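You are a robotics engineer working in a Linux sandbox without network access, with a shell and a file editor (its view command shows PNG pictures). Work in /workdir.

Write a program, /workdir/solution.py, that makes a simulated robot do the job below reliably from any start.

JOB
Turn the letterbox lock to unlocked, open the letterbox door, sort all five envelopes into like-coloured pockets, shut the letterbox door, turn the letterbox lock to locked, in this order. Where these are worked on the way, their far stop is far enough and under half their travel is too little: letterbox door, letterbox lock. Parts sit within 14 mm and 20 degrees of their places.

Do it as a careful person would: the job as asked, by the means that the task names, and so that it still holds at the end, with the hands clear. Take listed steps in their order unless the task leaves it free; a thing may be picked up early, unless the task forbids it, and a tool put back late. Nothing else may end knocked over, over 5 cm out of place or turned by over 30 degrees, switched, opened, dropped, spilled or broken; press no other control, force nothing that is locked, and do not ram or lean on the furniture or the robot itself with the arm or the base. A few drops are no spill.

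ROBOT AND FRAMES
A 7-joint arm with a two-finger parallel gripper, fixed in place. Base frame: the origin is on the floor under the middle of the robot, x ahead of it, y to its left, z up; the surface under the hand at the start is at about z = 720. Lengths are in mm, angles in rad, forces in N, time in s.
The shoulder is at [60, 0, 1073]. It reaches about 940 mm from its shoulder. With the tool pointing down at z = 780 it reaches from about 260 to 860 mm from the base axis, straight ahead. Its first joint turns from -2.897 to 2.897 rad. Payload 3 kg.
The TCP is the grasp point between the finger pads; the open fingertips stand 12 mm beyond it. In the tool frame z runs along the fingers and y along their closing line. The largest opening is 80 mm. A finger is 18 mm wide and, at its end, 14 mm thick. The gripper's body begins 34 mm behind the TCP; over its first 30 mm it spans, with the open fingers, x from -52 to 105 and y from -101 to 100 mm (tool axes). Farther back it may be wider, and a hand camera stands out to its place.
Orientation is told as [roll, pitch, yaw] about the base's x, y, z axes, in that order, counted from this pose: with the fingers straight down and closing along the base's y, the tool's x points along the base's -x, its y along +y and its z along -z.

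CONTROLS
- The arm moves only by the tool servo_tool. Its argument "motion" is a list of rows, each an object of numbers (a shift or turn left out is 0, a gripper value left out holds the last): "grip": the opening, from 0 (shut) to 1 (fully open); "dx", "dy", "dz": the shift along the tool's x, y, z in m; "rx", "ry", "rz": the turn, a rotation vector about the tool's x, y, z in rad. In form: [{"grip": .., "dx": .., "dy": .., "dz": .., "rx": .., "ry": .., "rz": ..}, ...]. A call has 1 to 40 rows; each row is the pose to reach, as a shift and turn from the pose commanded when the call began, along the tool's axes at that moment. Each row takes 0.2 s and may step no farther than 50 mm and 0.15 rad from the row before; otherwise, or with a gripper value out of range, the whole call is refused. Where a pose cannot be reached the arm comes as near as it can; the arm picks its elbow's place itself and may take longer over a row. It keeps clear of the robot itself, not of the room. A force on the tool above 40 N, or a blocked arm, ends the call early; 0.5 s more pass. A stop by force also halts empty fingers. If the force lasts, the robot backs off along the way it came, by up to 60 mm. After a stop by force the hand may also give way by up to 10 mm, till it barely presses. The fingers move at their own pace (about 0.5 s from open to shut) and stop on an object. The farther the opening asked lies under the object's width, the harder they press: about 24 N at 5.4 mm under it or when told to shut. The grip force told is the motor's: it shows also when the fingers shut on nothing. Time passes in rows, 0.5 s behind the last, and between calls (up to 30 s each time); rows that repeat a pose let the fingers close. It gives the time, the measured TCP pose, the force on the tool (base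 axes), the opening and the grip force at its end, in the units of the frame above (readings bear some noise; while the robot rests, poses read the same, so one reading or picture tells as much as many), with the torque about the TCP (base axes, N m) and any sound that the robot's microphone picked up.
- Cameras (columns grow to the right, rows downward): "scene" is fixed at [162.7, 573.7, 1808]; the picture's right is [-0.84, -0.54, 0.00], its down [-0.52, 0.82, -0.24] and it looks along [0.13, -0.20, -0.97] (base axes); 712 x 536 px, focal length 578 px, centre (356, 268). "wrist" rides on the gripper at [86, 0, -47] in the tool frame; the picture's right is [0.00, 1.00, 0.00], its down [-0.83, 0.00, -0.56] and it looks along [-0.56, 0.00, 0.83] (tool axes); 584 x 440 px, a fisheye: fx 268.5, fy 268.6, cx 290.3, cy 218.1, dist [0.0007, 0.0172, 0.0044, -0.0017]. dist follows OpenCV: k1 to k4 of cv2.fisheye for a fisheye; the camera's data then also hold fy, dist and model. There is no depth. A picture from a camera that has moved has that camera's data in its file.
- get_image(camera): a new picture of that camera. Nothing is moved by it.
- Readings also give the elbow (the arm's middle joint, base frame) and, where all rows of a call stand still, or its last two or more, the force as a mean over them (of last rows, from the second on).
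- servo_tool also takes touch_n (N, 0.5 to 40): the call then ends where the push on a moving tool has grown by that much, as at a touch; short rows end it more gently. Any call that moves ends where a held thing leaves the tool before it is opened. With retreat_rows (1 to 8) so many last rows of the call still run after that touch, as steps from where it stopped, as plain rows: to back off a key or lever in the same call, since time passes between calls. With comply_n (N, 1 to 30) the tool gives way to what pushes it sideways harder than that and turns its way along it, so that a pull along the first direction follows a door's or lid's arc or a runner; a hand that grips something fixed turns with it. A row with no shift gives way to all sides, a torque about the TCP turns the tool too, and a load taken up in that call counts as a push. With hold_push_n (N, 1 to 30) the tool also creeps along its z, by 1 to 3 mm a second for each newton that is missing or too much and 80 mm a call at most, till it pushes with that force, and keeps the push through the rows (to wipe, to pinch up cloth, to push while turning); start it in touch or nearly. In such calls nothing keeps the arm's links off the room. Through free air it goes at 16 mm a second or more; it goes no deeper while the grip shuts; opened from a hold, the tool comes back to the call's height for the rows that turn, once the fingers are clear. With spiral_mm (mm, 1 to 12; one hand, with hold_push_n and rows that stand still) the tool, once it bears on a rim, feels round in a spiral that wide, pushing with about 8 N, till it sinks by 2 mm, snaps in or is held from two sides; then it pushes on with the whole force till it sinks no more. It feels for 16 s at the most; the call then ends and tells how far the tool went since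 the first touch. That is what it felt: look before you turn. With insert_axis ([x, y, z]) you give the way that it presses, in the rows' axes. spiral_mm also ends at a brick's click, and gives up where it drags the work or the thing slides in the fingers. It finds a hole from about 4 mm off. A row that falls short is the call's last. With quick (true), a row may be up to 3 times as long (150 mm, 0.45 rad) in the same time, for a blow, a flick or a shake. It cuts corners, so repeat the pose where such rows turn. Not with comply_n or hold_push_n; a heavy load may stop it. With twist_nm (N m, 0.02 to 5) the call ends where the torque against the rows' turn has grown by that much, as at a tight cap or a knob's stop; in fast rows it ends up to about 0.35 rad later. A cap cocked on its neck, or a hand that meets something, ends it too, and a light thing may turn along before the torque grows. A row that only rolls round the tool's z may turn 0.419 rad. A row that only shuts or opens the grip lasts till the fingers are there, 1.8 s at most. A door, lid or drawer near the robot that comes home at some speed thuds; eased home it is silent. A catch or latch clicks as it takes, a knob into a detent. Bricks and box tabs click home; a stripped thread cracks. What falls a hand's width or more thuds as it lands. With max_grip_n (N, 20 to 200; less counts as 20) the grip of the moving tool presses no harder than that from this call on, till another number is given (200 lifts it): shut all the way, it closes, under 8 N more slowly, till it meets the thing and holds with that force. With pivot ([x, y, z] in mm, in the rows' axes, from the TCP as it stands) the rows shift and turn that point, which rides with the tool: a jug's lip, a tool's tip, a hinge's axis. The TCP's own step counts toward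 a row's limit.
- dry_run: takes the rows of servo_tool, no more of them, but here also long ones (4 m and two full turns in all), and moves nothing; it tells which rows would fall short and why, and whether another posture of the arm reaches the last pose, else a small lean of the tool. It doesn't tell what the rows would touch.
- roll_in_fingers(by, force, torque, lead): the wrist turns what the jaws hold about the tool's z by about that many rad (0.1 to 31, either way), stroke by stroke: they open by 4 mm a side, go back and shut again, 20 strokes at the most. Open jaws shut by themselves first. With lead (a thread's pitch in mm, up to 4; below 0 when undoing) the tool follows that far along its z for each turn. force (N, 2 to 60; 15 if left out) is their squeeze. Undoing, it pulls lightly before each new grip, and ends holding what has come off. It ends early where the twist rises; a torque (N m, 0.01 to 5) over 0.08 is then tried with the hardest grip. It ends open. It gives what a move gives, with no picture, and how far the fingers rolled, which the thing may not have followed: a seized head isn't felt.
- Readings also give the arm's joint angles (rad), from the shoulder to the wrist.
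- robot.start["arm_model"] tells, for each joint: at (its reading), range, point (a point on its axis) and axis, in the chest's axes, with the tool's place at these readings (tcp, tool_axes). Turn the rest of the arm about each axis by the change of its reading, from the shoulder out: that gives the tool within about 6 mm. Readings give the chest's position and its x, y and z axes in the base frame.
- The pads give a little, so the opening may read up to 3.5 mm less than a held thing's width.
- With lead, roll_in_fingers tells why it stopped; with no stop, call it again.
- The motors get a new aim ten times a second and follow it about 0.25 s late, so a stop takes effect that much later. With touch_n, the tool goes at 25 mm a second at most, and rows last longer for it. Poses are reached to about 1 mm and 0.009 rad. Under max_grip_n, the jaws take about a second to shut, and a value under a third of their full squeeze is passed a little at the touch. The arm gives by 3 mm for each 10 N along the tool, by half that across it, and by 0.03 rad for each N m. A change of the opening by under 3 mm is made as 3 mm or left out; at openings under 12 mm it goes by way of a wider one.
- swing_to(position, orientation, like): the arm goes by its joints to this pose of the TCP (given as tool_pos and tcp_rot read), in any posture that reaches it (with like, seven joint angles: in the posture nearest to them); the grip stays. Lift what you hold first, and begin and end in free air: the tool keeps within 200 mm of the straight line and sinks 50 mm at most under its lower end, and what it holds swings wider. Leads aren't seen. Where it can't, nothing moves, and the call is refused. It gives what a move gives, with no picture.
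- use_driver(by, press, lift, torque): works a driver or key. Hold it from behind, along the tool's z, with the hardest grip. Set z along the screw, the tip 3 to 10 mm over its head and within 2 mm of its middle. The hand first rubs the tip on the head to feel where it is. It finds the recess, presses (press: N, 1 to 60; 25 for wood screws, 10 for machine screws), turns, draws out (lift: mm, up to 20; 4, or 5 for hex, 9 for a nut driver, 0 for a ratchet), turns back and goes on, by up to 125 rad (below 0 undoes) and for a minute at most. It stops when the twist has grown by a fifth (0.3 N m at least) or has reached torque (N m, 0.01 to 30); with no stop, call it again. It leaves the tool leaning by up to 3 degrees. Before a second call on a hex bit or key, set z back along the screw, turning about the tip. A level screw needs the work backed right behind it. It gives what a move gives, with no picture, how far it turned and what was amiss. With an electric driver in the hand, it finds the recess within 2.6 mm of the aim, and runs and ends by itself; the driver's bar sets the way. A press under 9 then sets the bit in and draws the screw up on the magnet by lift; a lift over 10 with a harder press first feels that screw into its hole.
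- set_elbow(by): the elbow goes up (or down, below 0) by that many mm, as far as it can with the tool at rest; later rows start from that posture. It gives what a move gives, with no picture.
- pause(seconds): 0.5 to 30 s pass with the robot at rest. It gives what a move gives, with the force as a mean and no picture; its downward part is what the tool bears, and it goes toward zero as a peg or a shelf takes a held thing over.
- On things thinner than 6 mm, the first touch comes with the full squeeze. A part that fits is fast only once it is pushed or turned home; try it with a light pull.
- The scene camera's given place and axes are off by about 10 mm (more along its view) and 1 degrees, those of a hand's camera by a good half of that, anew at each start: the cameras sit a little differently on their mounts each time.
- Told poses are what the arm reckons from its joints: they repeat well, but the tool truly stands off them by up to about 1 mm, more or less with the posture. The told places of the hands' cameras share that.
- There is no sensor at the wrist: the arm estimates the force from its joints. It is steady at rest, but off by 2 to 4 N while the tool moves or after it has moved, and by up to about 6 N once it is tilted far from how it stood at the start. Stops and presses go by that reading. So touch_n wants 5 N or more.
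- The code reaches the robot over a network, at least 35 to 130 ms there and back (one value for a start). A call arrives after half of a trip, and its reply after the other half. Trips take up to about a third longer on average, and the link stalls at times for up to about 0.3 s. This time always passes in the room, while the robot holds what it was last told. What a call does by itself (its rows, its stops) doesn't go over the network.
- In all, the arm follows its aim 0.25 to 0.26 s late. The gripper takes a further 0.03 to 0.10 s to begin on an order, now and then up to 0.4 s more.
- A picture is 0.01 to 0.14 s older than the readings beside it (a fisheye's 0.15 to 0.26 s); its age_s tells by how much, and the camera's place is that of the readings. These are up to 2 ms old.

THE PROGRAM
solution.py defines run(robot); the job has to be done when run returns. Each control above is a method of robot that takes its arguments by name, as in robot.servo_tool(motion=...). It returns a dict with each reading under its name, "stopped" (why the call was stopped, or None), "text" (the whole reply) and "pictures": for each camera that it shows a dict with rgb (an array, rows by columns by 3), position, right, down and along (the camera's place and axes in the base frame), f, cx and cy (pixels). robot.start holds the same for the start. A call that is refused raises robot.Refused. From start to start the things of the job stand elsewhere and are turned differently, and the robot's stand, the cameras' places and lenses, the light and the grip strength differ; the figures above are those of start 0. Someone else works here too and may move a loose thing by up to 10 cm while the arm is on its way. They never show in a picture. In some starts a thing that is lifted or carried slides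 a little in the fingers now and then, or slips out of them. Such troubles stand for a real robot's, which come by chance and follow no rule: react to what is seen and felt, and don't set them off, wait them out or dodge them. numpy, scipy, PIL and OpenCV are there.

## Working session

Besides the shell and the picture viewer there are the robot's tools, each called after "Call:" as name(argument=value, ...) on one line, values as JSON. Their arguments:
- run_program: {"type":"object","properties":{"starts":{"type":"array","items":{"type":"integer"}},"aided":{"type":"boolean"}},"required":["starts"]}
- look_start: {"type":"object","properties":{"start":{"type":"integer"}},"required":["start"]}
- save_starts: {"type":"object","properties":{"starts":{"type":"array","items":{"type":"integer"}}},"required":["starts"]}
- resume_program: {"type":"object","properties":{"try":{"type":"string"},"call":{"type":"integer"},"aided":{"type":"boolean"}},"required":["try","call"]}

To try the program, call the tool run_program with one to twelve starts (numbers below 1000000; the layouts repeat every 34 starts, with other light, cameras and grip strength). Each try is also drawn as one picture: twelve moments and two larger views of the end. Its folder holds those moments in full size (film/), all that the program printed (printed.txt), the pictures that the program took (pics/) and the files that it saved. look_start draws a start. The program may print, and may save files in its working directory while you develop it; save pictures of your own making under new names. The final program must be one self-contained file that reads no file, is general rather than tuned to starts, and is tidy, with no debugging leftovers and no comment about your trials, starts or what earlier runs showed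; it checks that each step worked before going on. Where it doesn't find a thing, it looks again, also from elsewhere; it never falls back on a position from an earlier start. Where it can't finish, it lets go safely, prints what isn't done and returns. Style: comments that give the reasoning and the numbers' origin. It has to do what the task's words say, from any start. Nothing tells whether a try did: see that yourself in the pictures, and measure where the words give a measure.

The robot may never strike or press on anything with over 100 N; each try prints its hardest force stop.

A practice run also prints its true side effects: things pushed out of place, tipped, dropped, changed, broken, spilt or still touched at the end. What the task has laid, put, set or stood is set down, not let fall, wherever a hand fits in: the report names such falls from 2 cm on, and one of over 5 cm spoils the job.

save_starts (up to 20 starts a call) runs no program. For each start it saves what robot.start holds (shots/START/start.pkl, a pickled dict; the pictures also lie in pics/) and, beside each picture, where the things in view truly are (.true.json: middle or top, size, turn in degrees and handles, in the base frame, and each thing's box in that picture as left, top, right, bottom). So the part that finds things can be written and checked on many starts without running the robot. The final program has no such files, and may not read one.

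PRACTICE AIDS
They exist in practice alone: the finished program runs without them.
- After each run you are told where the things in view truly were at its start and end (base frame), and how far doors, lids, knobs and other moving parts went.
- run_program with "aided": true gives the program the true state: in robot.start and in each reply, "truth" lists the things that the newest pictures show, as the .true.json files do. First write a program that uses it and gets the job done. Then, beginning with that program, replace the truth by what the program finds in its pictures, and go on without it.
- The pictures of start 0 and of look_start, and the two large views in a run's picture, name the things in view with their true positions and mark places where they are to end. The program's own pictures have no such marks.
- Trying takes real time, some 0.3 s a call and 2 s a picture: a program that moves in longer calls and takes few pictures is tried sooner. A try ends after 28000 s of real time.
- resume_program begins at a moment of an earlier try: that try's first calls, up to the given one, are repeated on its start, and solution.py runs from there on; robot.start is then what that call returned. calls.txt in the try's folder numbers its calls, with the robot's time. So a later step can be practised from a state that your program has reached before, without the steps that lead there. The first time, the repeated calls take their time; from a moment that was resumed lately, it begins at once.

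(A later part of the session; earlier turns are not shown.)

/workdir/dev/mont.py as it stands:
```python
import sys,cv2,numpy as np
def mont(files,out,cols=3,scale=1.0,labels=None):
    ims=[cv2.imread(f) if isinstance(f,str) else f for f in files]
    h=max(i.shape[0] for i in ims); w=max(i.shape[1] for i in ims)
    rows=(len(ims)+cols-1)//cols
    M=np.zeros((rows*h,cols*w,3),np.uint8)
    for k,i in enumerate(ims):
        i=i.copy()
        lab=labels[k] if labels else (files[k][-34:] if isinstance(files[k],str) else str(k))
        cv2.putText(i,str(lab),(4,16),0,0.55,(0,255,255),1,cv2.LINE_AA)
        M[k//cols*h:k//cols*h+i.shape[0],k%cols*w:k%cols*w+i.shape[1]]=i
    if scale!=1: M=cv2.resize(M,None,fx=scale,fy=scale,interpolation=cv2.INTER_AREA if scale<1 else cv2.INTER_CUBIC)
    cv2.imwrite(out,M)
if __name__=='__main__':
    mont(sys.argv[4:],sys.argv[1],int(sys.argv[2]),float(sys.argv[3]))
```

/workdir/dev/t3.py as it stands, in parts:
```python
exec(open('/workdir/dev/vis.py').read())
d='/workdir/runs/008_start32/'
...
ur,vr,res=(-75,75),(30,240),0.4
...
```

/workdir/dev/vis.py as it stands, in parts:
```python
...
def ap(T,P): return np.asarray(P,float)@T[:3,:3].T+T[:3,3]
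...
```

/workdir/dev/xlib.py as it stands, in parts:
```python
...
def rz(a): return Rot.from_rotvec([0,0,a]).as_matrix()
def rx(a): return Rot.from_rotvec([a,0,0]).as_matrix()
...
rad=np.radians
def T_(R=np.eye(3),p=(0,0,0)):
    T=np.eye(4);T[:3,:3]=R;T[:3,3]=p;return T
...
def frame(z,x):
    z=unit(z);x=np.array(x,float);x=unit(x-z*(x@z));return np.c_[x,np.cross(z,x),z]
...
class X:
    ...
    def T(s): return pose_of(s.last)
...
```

View /workdir/dev/m1.png

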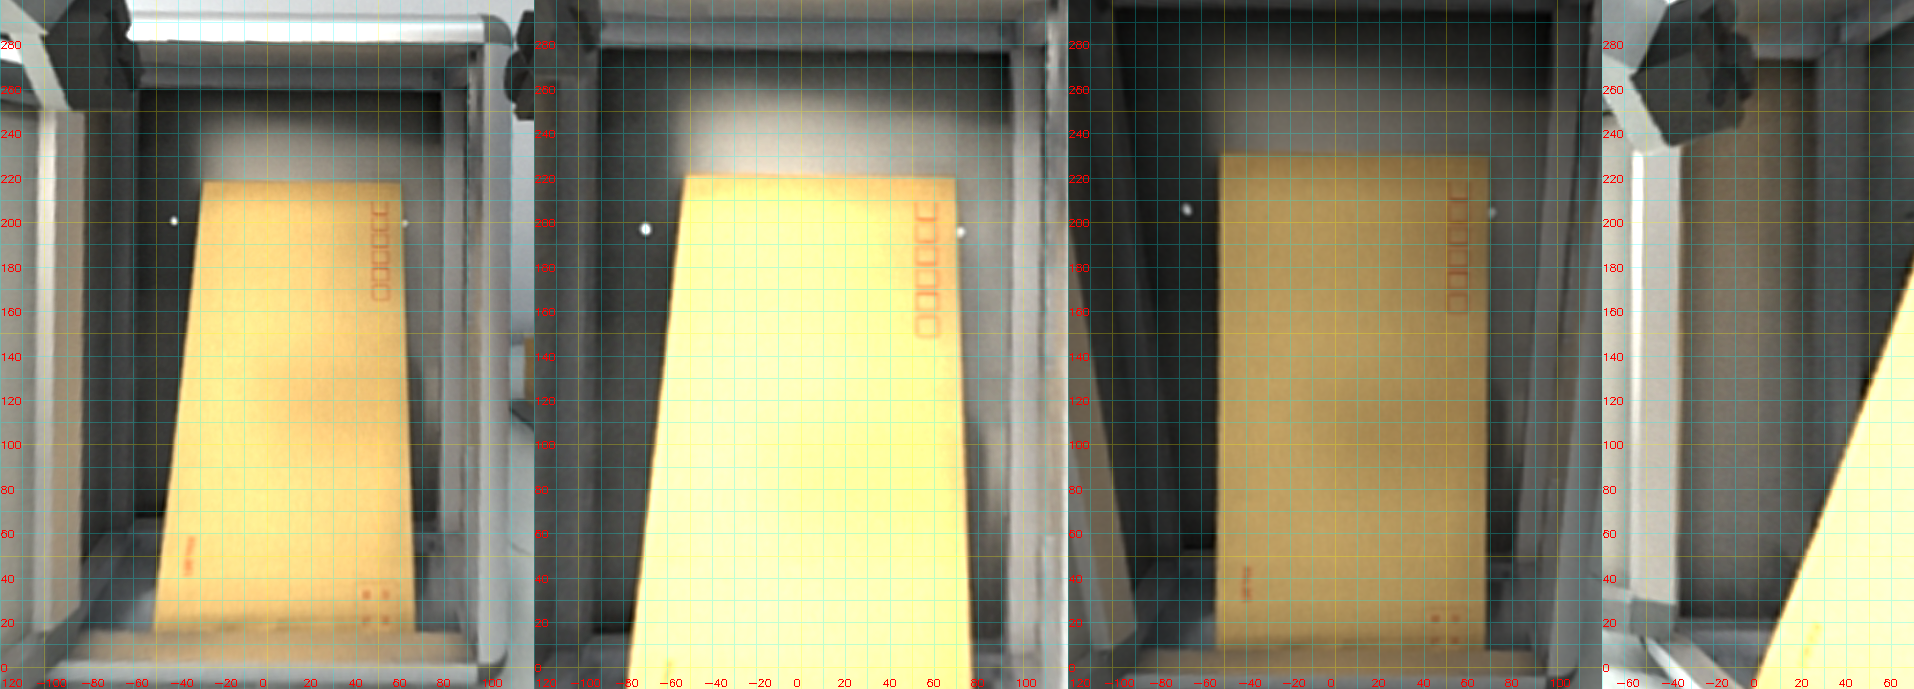

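View /workdir/dev/m2.png

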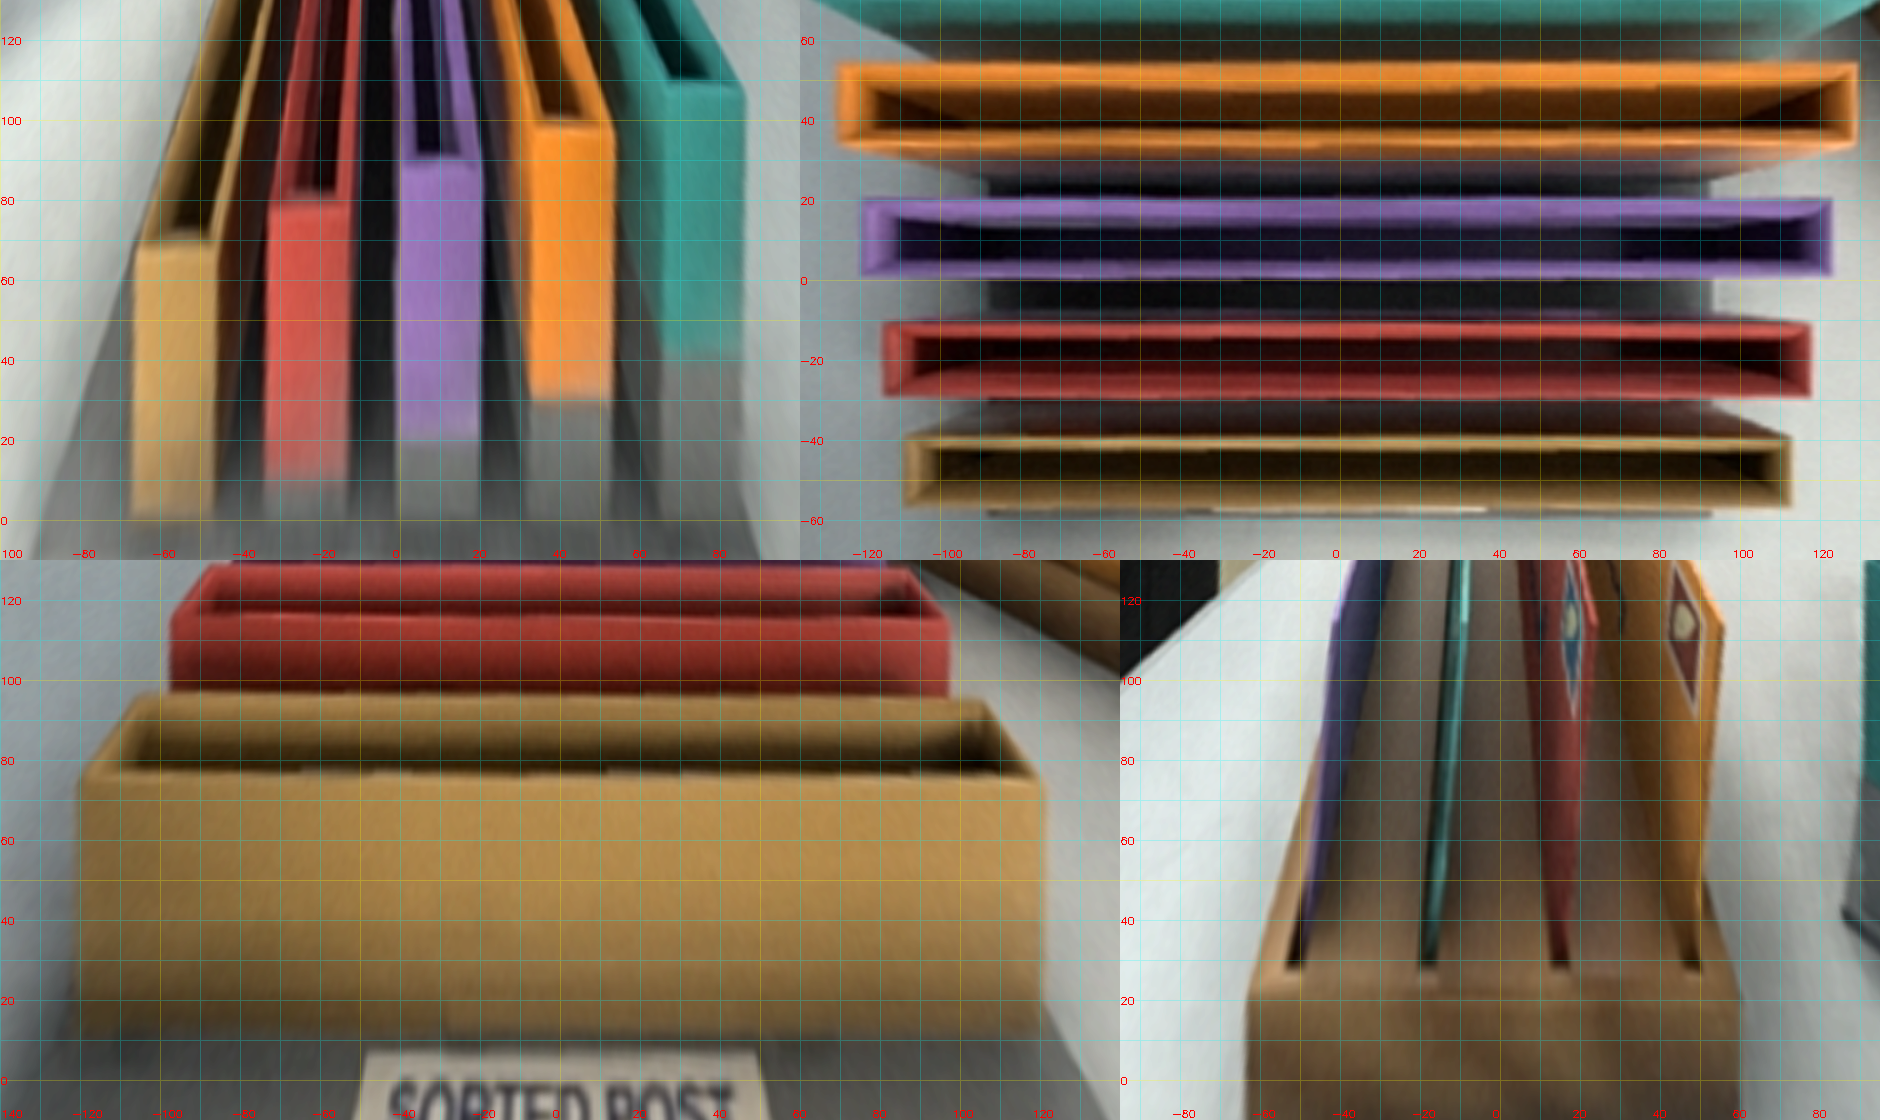

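```bash
cd /workdir
cat > dev/geo.py <<'E'
exec(open('/workdir/dev/vis.py').read())
from scipy.spatial import ConvexHull
import itertools
def hull(P):
    P=np.array(P,float);h=ConvexHull(P);eq=np.unique(h.equations.round(6),axis=0)
    E={}
    for s,e in zip(h.simplices,h.equations):
        for a,b in itertools.combinations(sorted(s),2): E.setdefault((a,b),[]).append(e)
    ed=[k for k,v in E.items() if np.abs(v[0]-v[1]).max()>1e-4]
    return dict(P=P,eq=eq,ed=ed)
def edge_pts(h,step):
    return np.concatenate([np.linspace(h['P'][a],h['P'][b],int(np.linalg.norm(h['P'][a]-h['P'][b])/step)+2) for a,b in h['ed']])
def cub(lo,hi): return [p for p in itertools.product(*zip(lo,hi))]
def ring(x,y0,y1,z): return [(i*x,j,z) for i in(-1,1) for j in(y0,y1)]
BODY=[hull(ring(17,-96,95,-34)+ring(21,-101,100,-42)+ring(31,-100,100,-100)+ring(28,-100,100,-120)),
 hull(cub((-52,-16,-78),(-25,16,-43))),
 hull([(x,y,z) for x,z in((74,-58),(96,-42),(116,-68),(95,-84)) for y in(-14,14)]),
 hull([(x,y,z) for x,z in((30,-90),(30,-102),(85,-67),(85,-79)) for y in(-5,5)]),
 hull([(r*np.cos(a),r*np.sin(a),z) for a in np.arange(10)*np.pi/5 for r,z in((46,-108),(52,-260))])]
FING=hull(ring(9,0,14,12)+ring(9,0,14,-6)+ring(10.5,0,26,-23)+ring(10.5,0,26,-36))
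BP=np.concatenate([edge_pts(h,9) for h in BODY]);FP=edge_pts(FING,4)
H=np.array([-86,-44.7,0])
def about(p,R): return T_(R,np.array(p)-R@np.array(p,float))
def boxparts(ang=110):
    I=np.eye(4);D=about(H,rz(-rad(ang)));o=[]
    for s in(-1,1):
        o+=[(I,sorted((s*92,s*108)),(-50,-35),(0,292)),(I,sorted((s*104,s*108)),(-50,50),(0,292)),(I,sorted((s*92,s*108)),(35,50),(0,292))]
    o+=[(I,(-108,108),(-50,-35),(0,15)),(I,(-108,108),(-50,-35),(277,292)),(I,(-108,108),(47,60),(0,292)),(I,(-108,108),(-50,50),(288,292)),(I,(-108,108),(35,50),(0,15)),(I,(-108,108),(-50,50),(0,4)),(I,(-999,999),(-999,999),(-50,0))]
    o+=[(D,(-92.5,92.5),(-50,-39),(14,278)),(D,(-80,80),(-45,-22),(245,275)),(D,(49,69),(-45,-20),(90,153))]
    return [(np.linalg.inv(T@T_(p=np.mean([x,y,z],1))),np.diff([x,y,z],axis=1)[:,0]/2) for T,x,y,z in o]
BOX=boxparts()
def sdf(P,Ti,h):
    d=np.abs(ap(Ti,P))-h;return np.linalg.norm(np.maximum(d,0),axis=-1)+np.minimum(d.max(-1),0)
BOXP=np.concatenate([np.linspace((x,y,15),(x,y,277),45) for x,y in((92,-35),(92,-50),(104,-48),(-79,-42))]+[np.linspace((-92,y,z),(92,y,z),30) for y in(-35,-50) for z in(15,277)])
def fpts(g,s): return (FP+[0,g/2,0])*[1,s,1]
def hsdf(P,hs): return np.min([(P@h['eq'][:,:3].T+h['eq'][:,3]).max(1) for h in hs],0)
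def fsdf(P,g,s): return hsdf(P*[1,s,1]-[0,g/2,0],[FING])
def clear_box(T,g,BOX=BOX):
    P=ap(T,np.r_[BP,fpts(g,1),fpts(g,-1)]);Q=ap(np.linalg.inv(T),BOXP)
    return min(min(sdf(P,*b).min() for b in BOX),hsdf(Q,BODY).min(),fsdf(Q,g,1).min(),fsdf(Q,g,-1).min())
def envT(al,x0=8,psi=0):
    # origin: foot middle; x across, y along the length, z = front normal ; al>0 tipped forward
    a=rad(al);u=np.array([0,-np.sin(a),np.cos(a)]);y=-33 if al<=8 else -34.5+11*np.tan(a)
    return T_(rz(psi)@np.c_[[1,0,0],u,np.cross([1,0,0],u)],[x0,y,4])
EP=np.concatenate([np.linspace((x,0,0),(x,230,0),78) for x in(-60,60)]+[np.linspace((-60,230,0),(60,230,0),41)])
def signed_env(P):
    # distance of a convex body's points to the sheet, negative by how far it pokes through the outline
    d=np.c_[np.abs(P[:,0])-60,np.abs(P[:,1]-115)-115];out=d.max(1)
    return np.where(out<0,P[:,2],np.hypot(np.maximum(d,0).sum(1),P[:,2]))
def draw(T,g,E,name=None,BOX=BOX):
    ims=[]
    for V in(np.array([[1,0,0],[0,0,-1.]]),np.array([[1,0,0],[0,-1,0.]]),np.array([[0,1,0],[0,0,-1.]])):
        im=np.full((400,400,3),255,np.uint8);o=np.array([180,380]) if V[0,0] and V[1,2] else (np.array([180,70]) if V[0,0] else np.array([330,380]))
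        def ln(a,b,c): cv2.line(im,tuple((V@a+o).astype(int)),tuple((V@b+o).astype(int)),c,1,cv2.LINE_AA)
        for Ti,h in BOX:
            if h[0]>500: continue
            hh=hull(cub(-h,h));P=ap(np.linalg.inv(Ti),hh['P'])
            for a,b in hh['ed']: ln(P[a],P[b],(190,190,190))
        for h in BODY:
            P=ap(T,h['P'])
            for a,b in h['ed']: ln(P[a],P[b],(200,80,0))
        for s,c in((1,(0,0,255)),(-1,(0,160,0))):
            P=ap(T,(FING['P']+[0,g/2,0])*[1,s,1])
            for a,b in FING['ed']: ln(P[a],P[b],c)
        P=ap(E,[(-60,0,0),(60,0,0),(60,230,0),(-60,230,0)])
        for i in range(4): ln(P[i],P[i-1],(0,130,200))
        ims.append(im)
    return np.vstack(ims)
E
cat > dev/s1.py <<'E'
exec(open('/workdir/dev/geo.py').read())
from scipy.optimize import minimize
import sys
def pose(v,side,sB,E):
    # v: yaw,pitch,roll, s along the edge, offset out, depth behind ; B = finger sB
    R=rz(v[0])@rx(-v[1])@np.c_[[0,0,-1],[-1,0,0],[0,1,0]]@rz(v[2])
    tip=ap(E,[side*(60+v[4]),v[3],-v[5]])
    return T_(R,tip-R@[0,sB*(v[6]/2+7),6])
def ev(v,side,sB,E):
    g=np.clip(v[6],0,80);T=pose(v,side,sB,E);Ei=np.linalg.inv(E)@T;Q=ap(np.linalg.inv(Ei),EP)
    cb=clear_box(T,g)
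    ce=min(signed_env(ap(Ei,np.r_[BP,fpts(g,-sB)])).min(),hsdf(Q,BODY).min(),fsdf(Q,g,-sB).min())
    cB=fsdf(Q,g,sB).min();P=ap(Ei,fpts(g,sB));
    # finger's root must be in front, its crossing outside the edge
    cross=np.abs(P[:,2])<2.5;ok=(side*P[cross,0]-60).min() if cross.any() else -abs(P[:,2]).min()
    ov=np.minimum(60-side*P[:,0],-P[:,2]*2).max()
    return cb,ce,min(cB,ok+1),ov,np.degrees(np.arccos(-sB*Ei[2,1]))
def cost(v,side,sB,E,pmin):
    cb,ce,cB,ov,mis=ev(v,side,sB,E)
    return -ov+3*max(0,4-cb)+3*max(0,4-ce)+3*max(0,0.3-cB)+100*max(0,rad(pmin)-v[1])+max(0,v[6]-80)+max(0,-v[6])+max(0,60-v[3])*.3
rng=np.random.default_rng(0);ims=[]
for side,x0 in((1,8),(1,-12),(-1,8),(-1,28)):
    E=envT(-20,x0);res=[]
    for sB in(1,-1):
        c=[np.array([rng.uniform(-.8,.8),rng.uniform(.4,1),rng.uniform(-3.14,3.14),rng.uniform(40,170),rng.uniform(3,10),rng.uniform(3,12),80]) for _ in range(500)]
        c.sort(key=lambda v:cost(v,side,sB,E,22))
        for v in c[:5]:
            sc=np.array([.1,.1,.2,15,3,3,8])
            r=minimize(cost,v,args=(side,sB,E,22),method='Nelder-Mead',options=dict(maxfev=700,initial_simplex=np.r_[[v],v+np.diag(sc)*[1,1,1,1,1,1,-1]]));res.append((r.fun,sB,r.x))
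    res.sort(key=lambda t:t[0])
    for f,sB,v in res[:3]: print(side,x0,sB,round(f,1),np.degrees(v[:3]).round(),v[3:].round(),np.round(ev(v,side,sB,E),1),flush=True)
    f,sB,v=res[0];ims.append(draw(pose(v,side,sB,E),v[6],E))
cv2.imwrite('/workdir/dev/m1.png',np.hstack(ims))
E
cd dev; time python3 s1.py
```

```text
1 8 -1 -0.2 [-35.  40. -88.] [117.  11.  -2.  80.] [ 4.  10.4  0.3  0.2 78. ]
1 8 -1 0.0 [-29.  47. -93.] [130.  11.   0.  74.] [ 4.1  4.   0.3 -0.  66.8]
1 8 1 0.1 [-27.  41.  86.] [108.  12.   3.  71.] [ 4.   7.9  0.3 -0.1 71.7]
1 -12 -1 -0.5 [-25.  49. -74.] [120.  14.   5.  79.] [ 4.  10.1  0.3  0.5 73.2]
1 -12 1 -0.5 [-21.  42. 105.] [146.  13.   6.  76.] [ 5.4  4.   0.3  0.5 76.4]
1 -12 1 -0.4 [-19.  44. 103.] [136.  12.   4.  78.] [ 4.5 11.2  0.3  0.4 72.8]
-1 8 -1 4.8 [ 26.  49. -98.] [147.  10.   0.  72.] [ 4.   4.  -1.8  1.5 69.7]
-1 8 -1 20.2 [ -50.   43. -108.] [85.  5. 12. 77.] [-5.1  5.   2.1  7.  67.9]
-1 8 -1 20.9 [-40.  43. -81.] [185.  10.   9.  73.] [-4.  17.7  0.4  3.1 82. ]
-1 28 1 -0.6 [32. 46. 74.] [130.  11.  -2.  80.] [13.7  8.1  0.3  0.6 79.7]
-1 28 -1 -0.4 [  18.   43. -104.] [153.  12.   4.  75.] [ 4.  10.9  0.3  0.4 73.5]
-1 28 -1 -0.2 [   5.   67. -120.] [105.  11.   4.  76.] [ 4.   5.8  0.3  0.2 53.7]
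real	1m4.454s
user	1m3.825s
sys	0m0.164s
```

View /workdir/dev/m1.png

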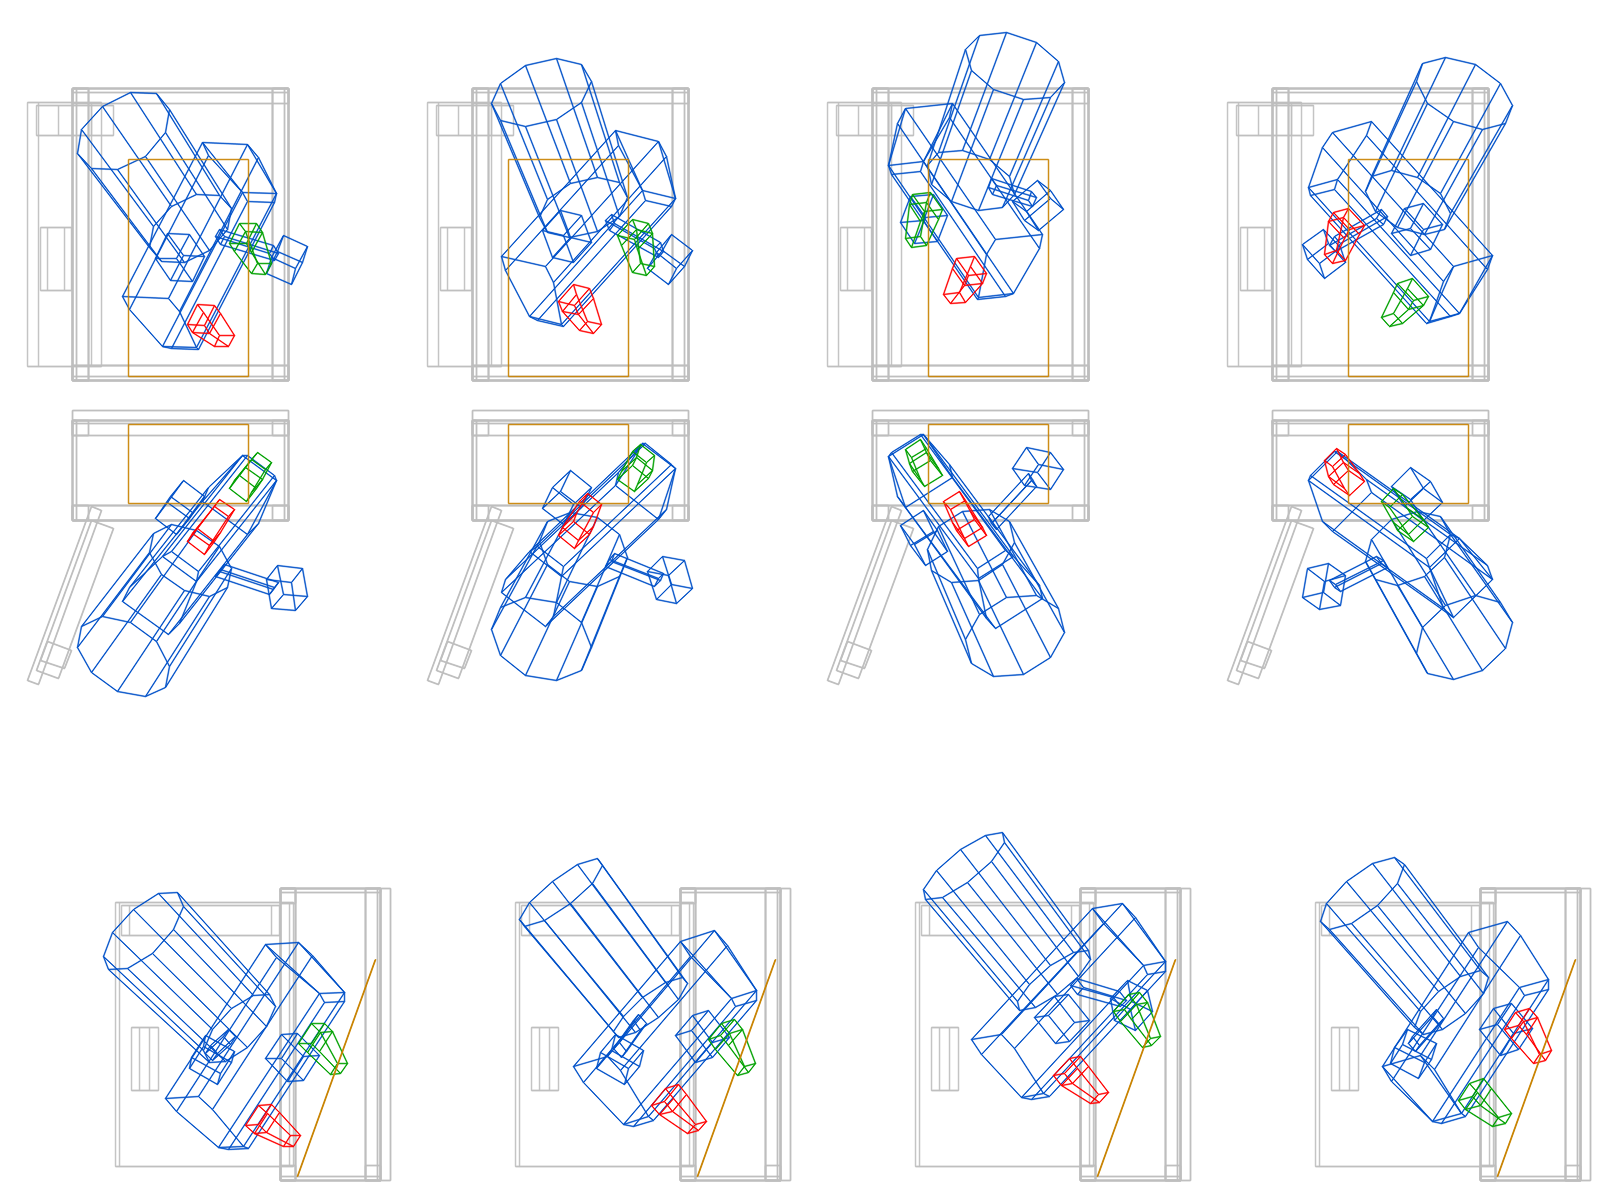

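```bash
cd /workdir && ls && ls dev runs && cat dev/xlib.py
```

```text
dev
pics
runs
shots
solution.py
start0
dev:
cal32.npy
e1.py
e2.py
e3.py
e4.py
e5.py
geo.py
kin.py
layouts.py
m1.png
m2.png
mont.py
s1.py
t1.py
t2.py
t3.py
t4.py
tab.py
vis.py
xlib.py
xplan.py

runs:
002_start1
004_start0
005_start0
006_start32
007_start32
008_start32
import numpy as np, cv2, pickle, time
from scipy.spatial.transform import Rotation as Rot
R0=np.diag([-1.,1,-1])
def rz(a): return Rot.from_rotvec([0,0,a]).as_matrix()
def rx(a): return Rot.from_rotvec([a,0,0]).as_matrix()
def ry(a): return Rot.from_rotvec([0,a,0]).as_matrix()
rad=np.radians
def T_(R=np.eye(3),p=(0,0,0)):
    T=np.eye(4);T[:3,:3]=R;T[:3,3]=p;return T
def pose_of(r): return T_(Rot.from_euler('xyz',r['tcp_rot']).as_matrix()@R0,r['tool_pos'])
def rpy(T): return Rot.from_matrix(T[:3,:3]@R0).as_euler('xyz').tolist()
def unit(v): v=np.array(v,float); return v/np.linalg.norm(v)
def frame(z,x):
    z=unit(z);x=np.array(x,float);x=unit(x-z*(x@z));return np.c_[x,np.cross(z,x),z]
def interp(A,B,t):
    w=Rot.from_matrix(A[:3,:3].T@B[:3,:3]).as_rotvec()
    return T_(A[:3,:3]@Rot.from_rotvec(w*t).as_matrix(),A[:3,3]+(B[:3,3]-A[:3,3])*t)
def dist(A,B): return np.linalg.norm(A[:3,3]-B[:3,3]),Rot.from_matrix(A[:3,:3].T@B[:3,:3]).magnitude()
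class X:
    def __init__(s,robot):
        s.r=robot;s.last=robot.start;s.cmd=pose_of(s.last);s.n=0;s.truth={};s.note(s.last)
    def note(s,r):
        s.last=r
        tr=r.get('truth')
        if tr:
            for t in (tr['things'] if isinstance(tr,dict) else tr): s.truth[t['name']]=t
    @property
    def T(s): return pose_of(s.last)
    def show(s,tag=''):
        r=s.last
        print(tag,'t',r['time_s'],'p',r['tool_pos'],'F',r['wrist_force'],'M',r['wrist_torque'],'op',r['opening'],r['grasp_force'],'q',r['joint angles'],'stop',r['stopped'],r.get('sound',''),flush=True)
    def path(s,Ts,grip=None,step=40,turn=0.13,tag='',**kw):
        P=[];A=s.cmd
        for B in Ts:
            d,a=dist(A,B);n=max(1,int(np.ceil(max(d/step,a/turn)-1e-6)))
            P+=[interp(A,B,(i+1)/n) for i in range(n)];A=B
        while P:
            c,P=P[:40],P[40:];rows=[]
            for B in c:
                D=np.linalg.inv(s.cmd)@B;w=Rot.from_matrix(D[:3,:3]).as_rotvec()
                row=dict(zip(('dx','dy','dz','rx','ry','rz'),map(float,[*(D[:3,3]/1000),*w])))
                if grip is not None: row['grip']=grip/80
                rows.append(row)
            r=s.r.servo_tool(motion=rows,**kw);s.note(r)
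            d,a=dist(c[-1],s.T)
            if r['stopped'] or d>4 or a>0.04 or 'comply_n' in kw or 'hold_push_n' in kw:
                s.cmd=s.T;print('  off',round(d,1),round(a,3),r['text'].replace('\n',' | ')[:600])
                if r['stopped']: break
            else: s.cmd=c[-1]
        s.show(tag);return r
    def go(s,T,**kw): return s.path([T],**kw)
    def grip(s,g,**kw):
        r=s.r.servo_tool(motion=[{'grip':g/80}]*3,**kw);s.note(r);s.show('grip');return r
    def swing(s,T,like=None):
        kw={} if like is None else {'like':[float(v) for v in like]}
        r=s.r.swing_to(position=T[:3,3].tolist(),orientation=rpy(T),**kw);s.note(r);s.cmd=s.T;s.show('swing');return r
    def pic(s,cam='wrist',name=None):
        r=s.r.get_image(camera=cam);p=dict(r['pictures'][cam]);
        tr=r.get('truth')
        if tr:
            for t in (tr['things'] if isinstance(tr,dict) else tr): s.truth[t['name']]=t
        p['T']=s.T;p['truth']=dict(s.truth);p['opening']=s.last['opening'];p['q']=s.last['joint angles']
        name=name or f'{s.n:02d}';s.n+=1
        pickle.dump(p,open(f'x_{name}_{cam}.pkl','wb'));cv2.imwrite(f'x_{name}_{cam}.png',p['rgb'][...,::-1]);return p
    def box(s):
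        d=s.truth['letterbox door'];pv=np.array(d['pivot'][:2])
        if 'letterbox' in s.truth:
            b=s.truth['letterbox'];return T_(rz(rad(b['yaw'])),[*b['centre'][:2],720])
        h=np.array(d['handles'][0][:2]);a=np.arctan2(*(h-pv)[::-1])-np.arctan2(-62.6+44.7,145)
        return T_(rz(a),[*(pv-rz(a)[:2,:2]@[-86,-44.7]),720])
    def thing(s,n):
        b=s.truth[n];return T_(rz(rad(b['yaw'])),[*b['centre'][:2],720])
```

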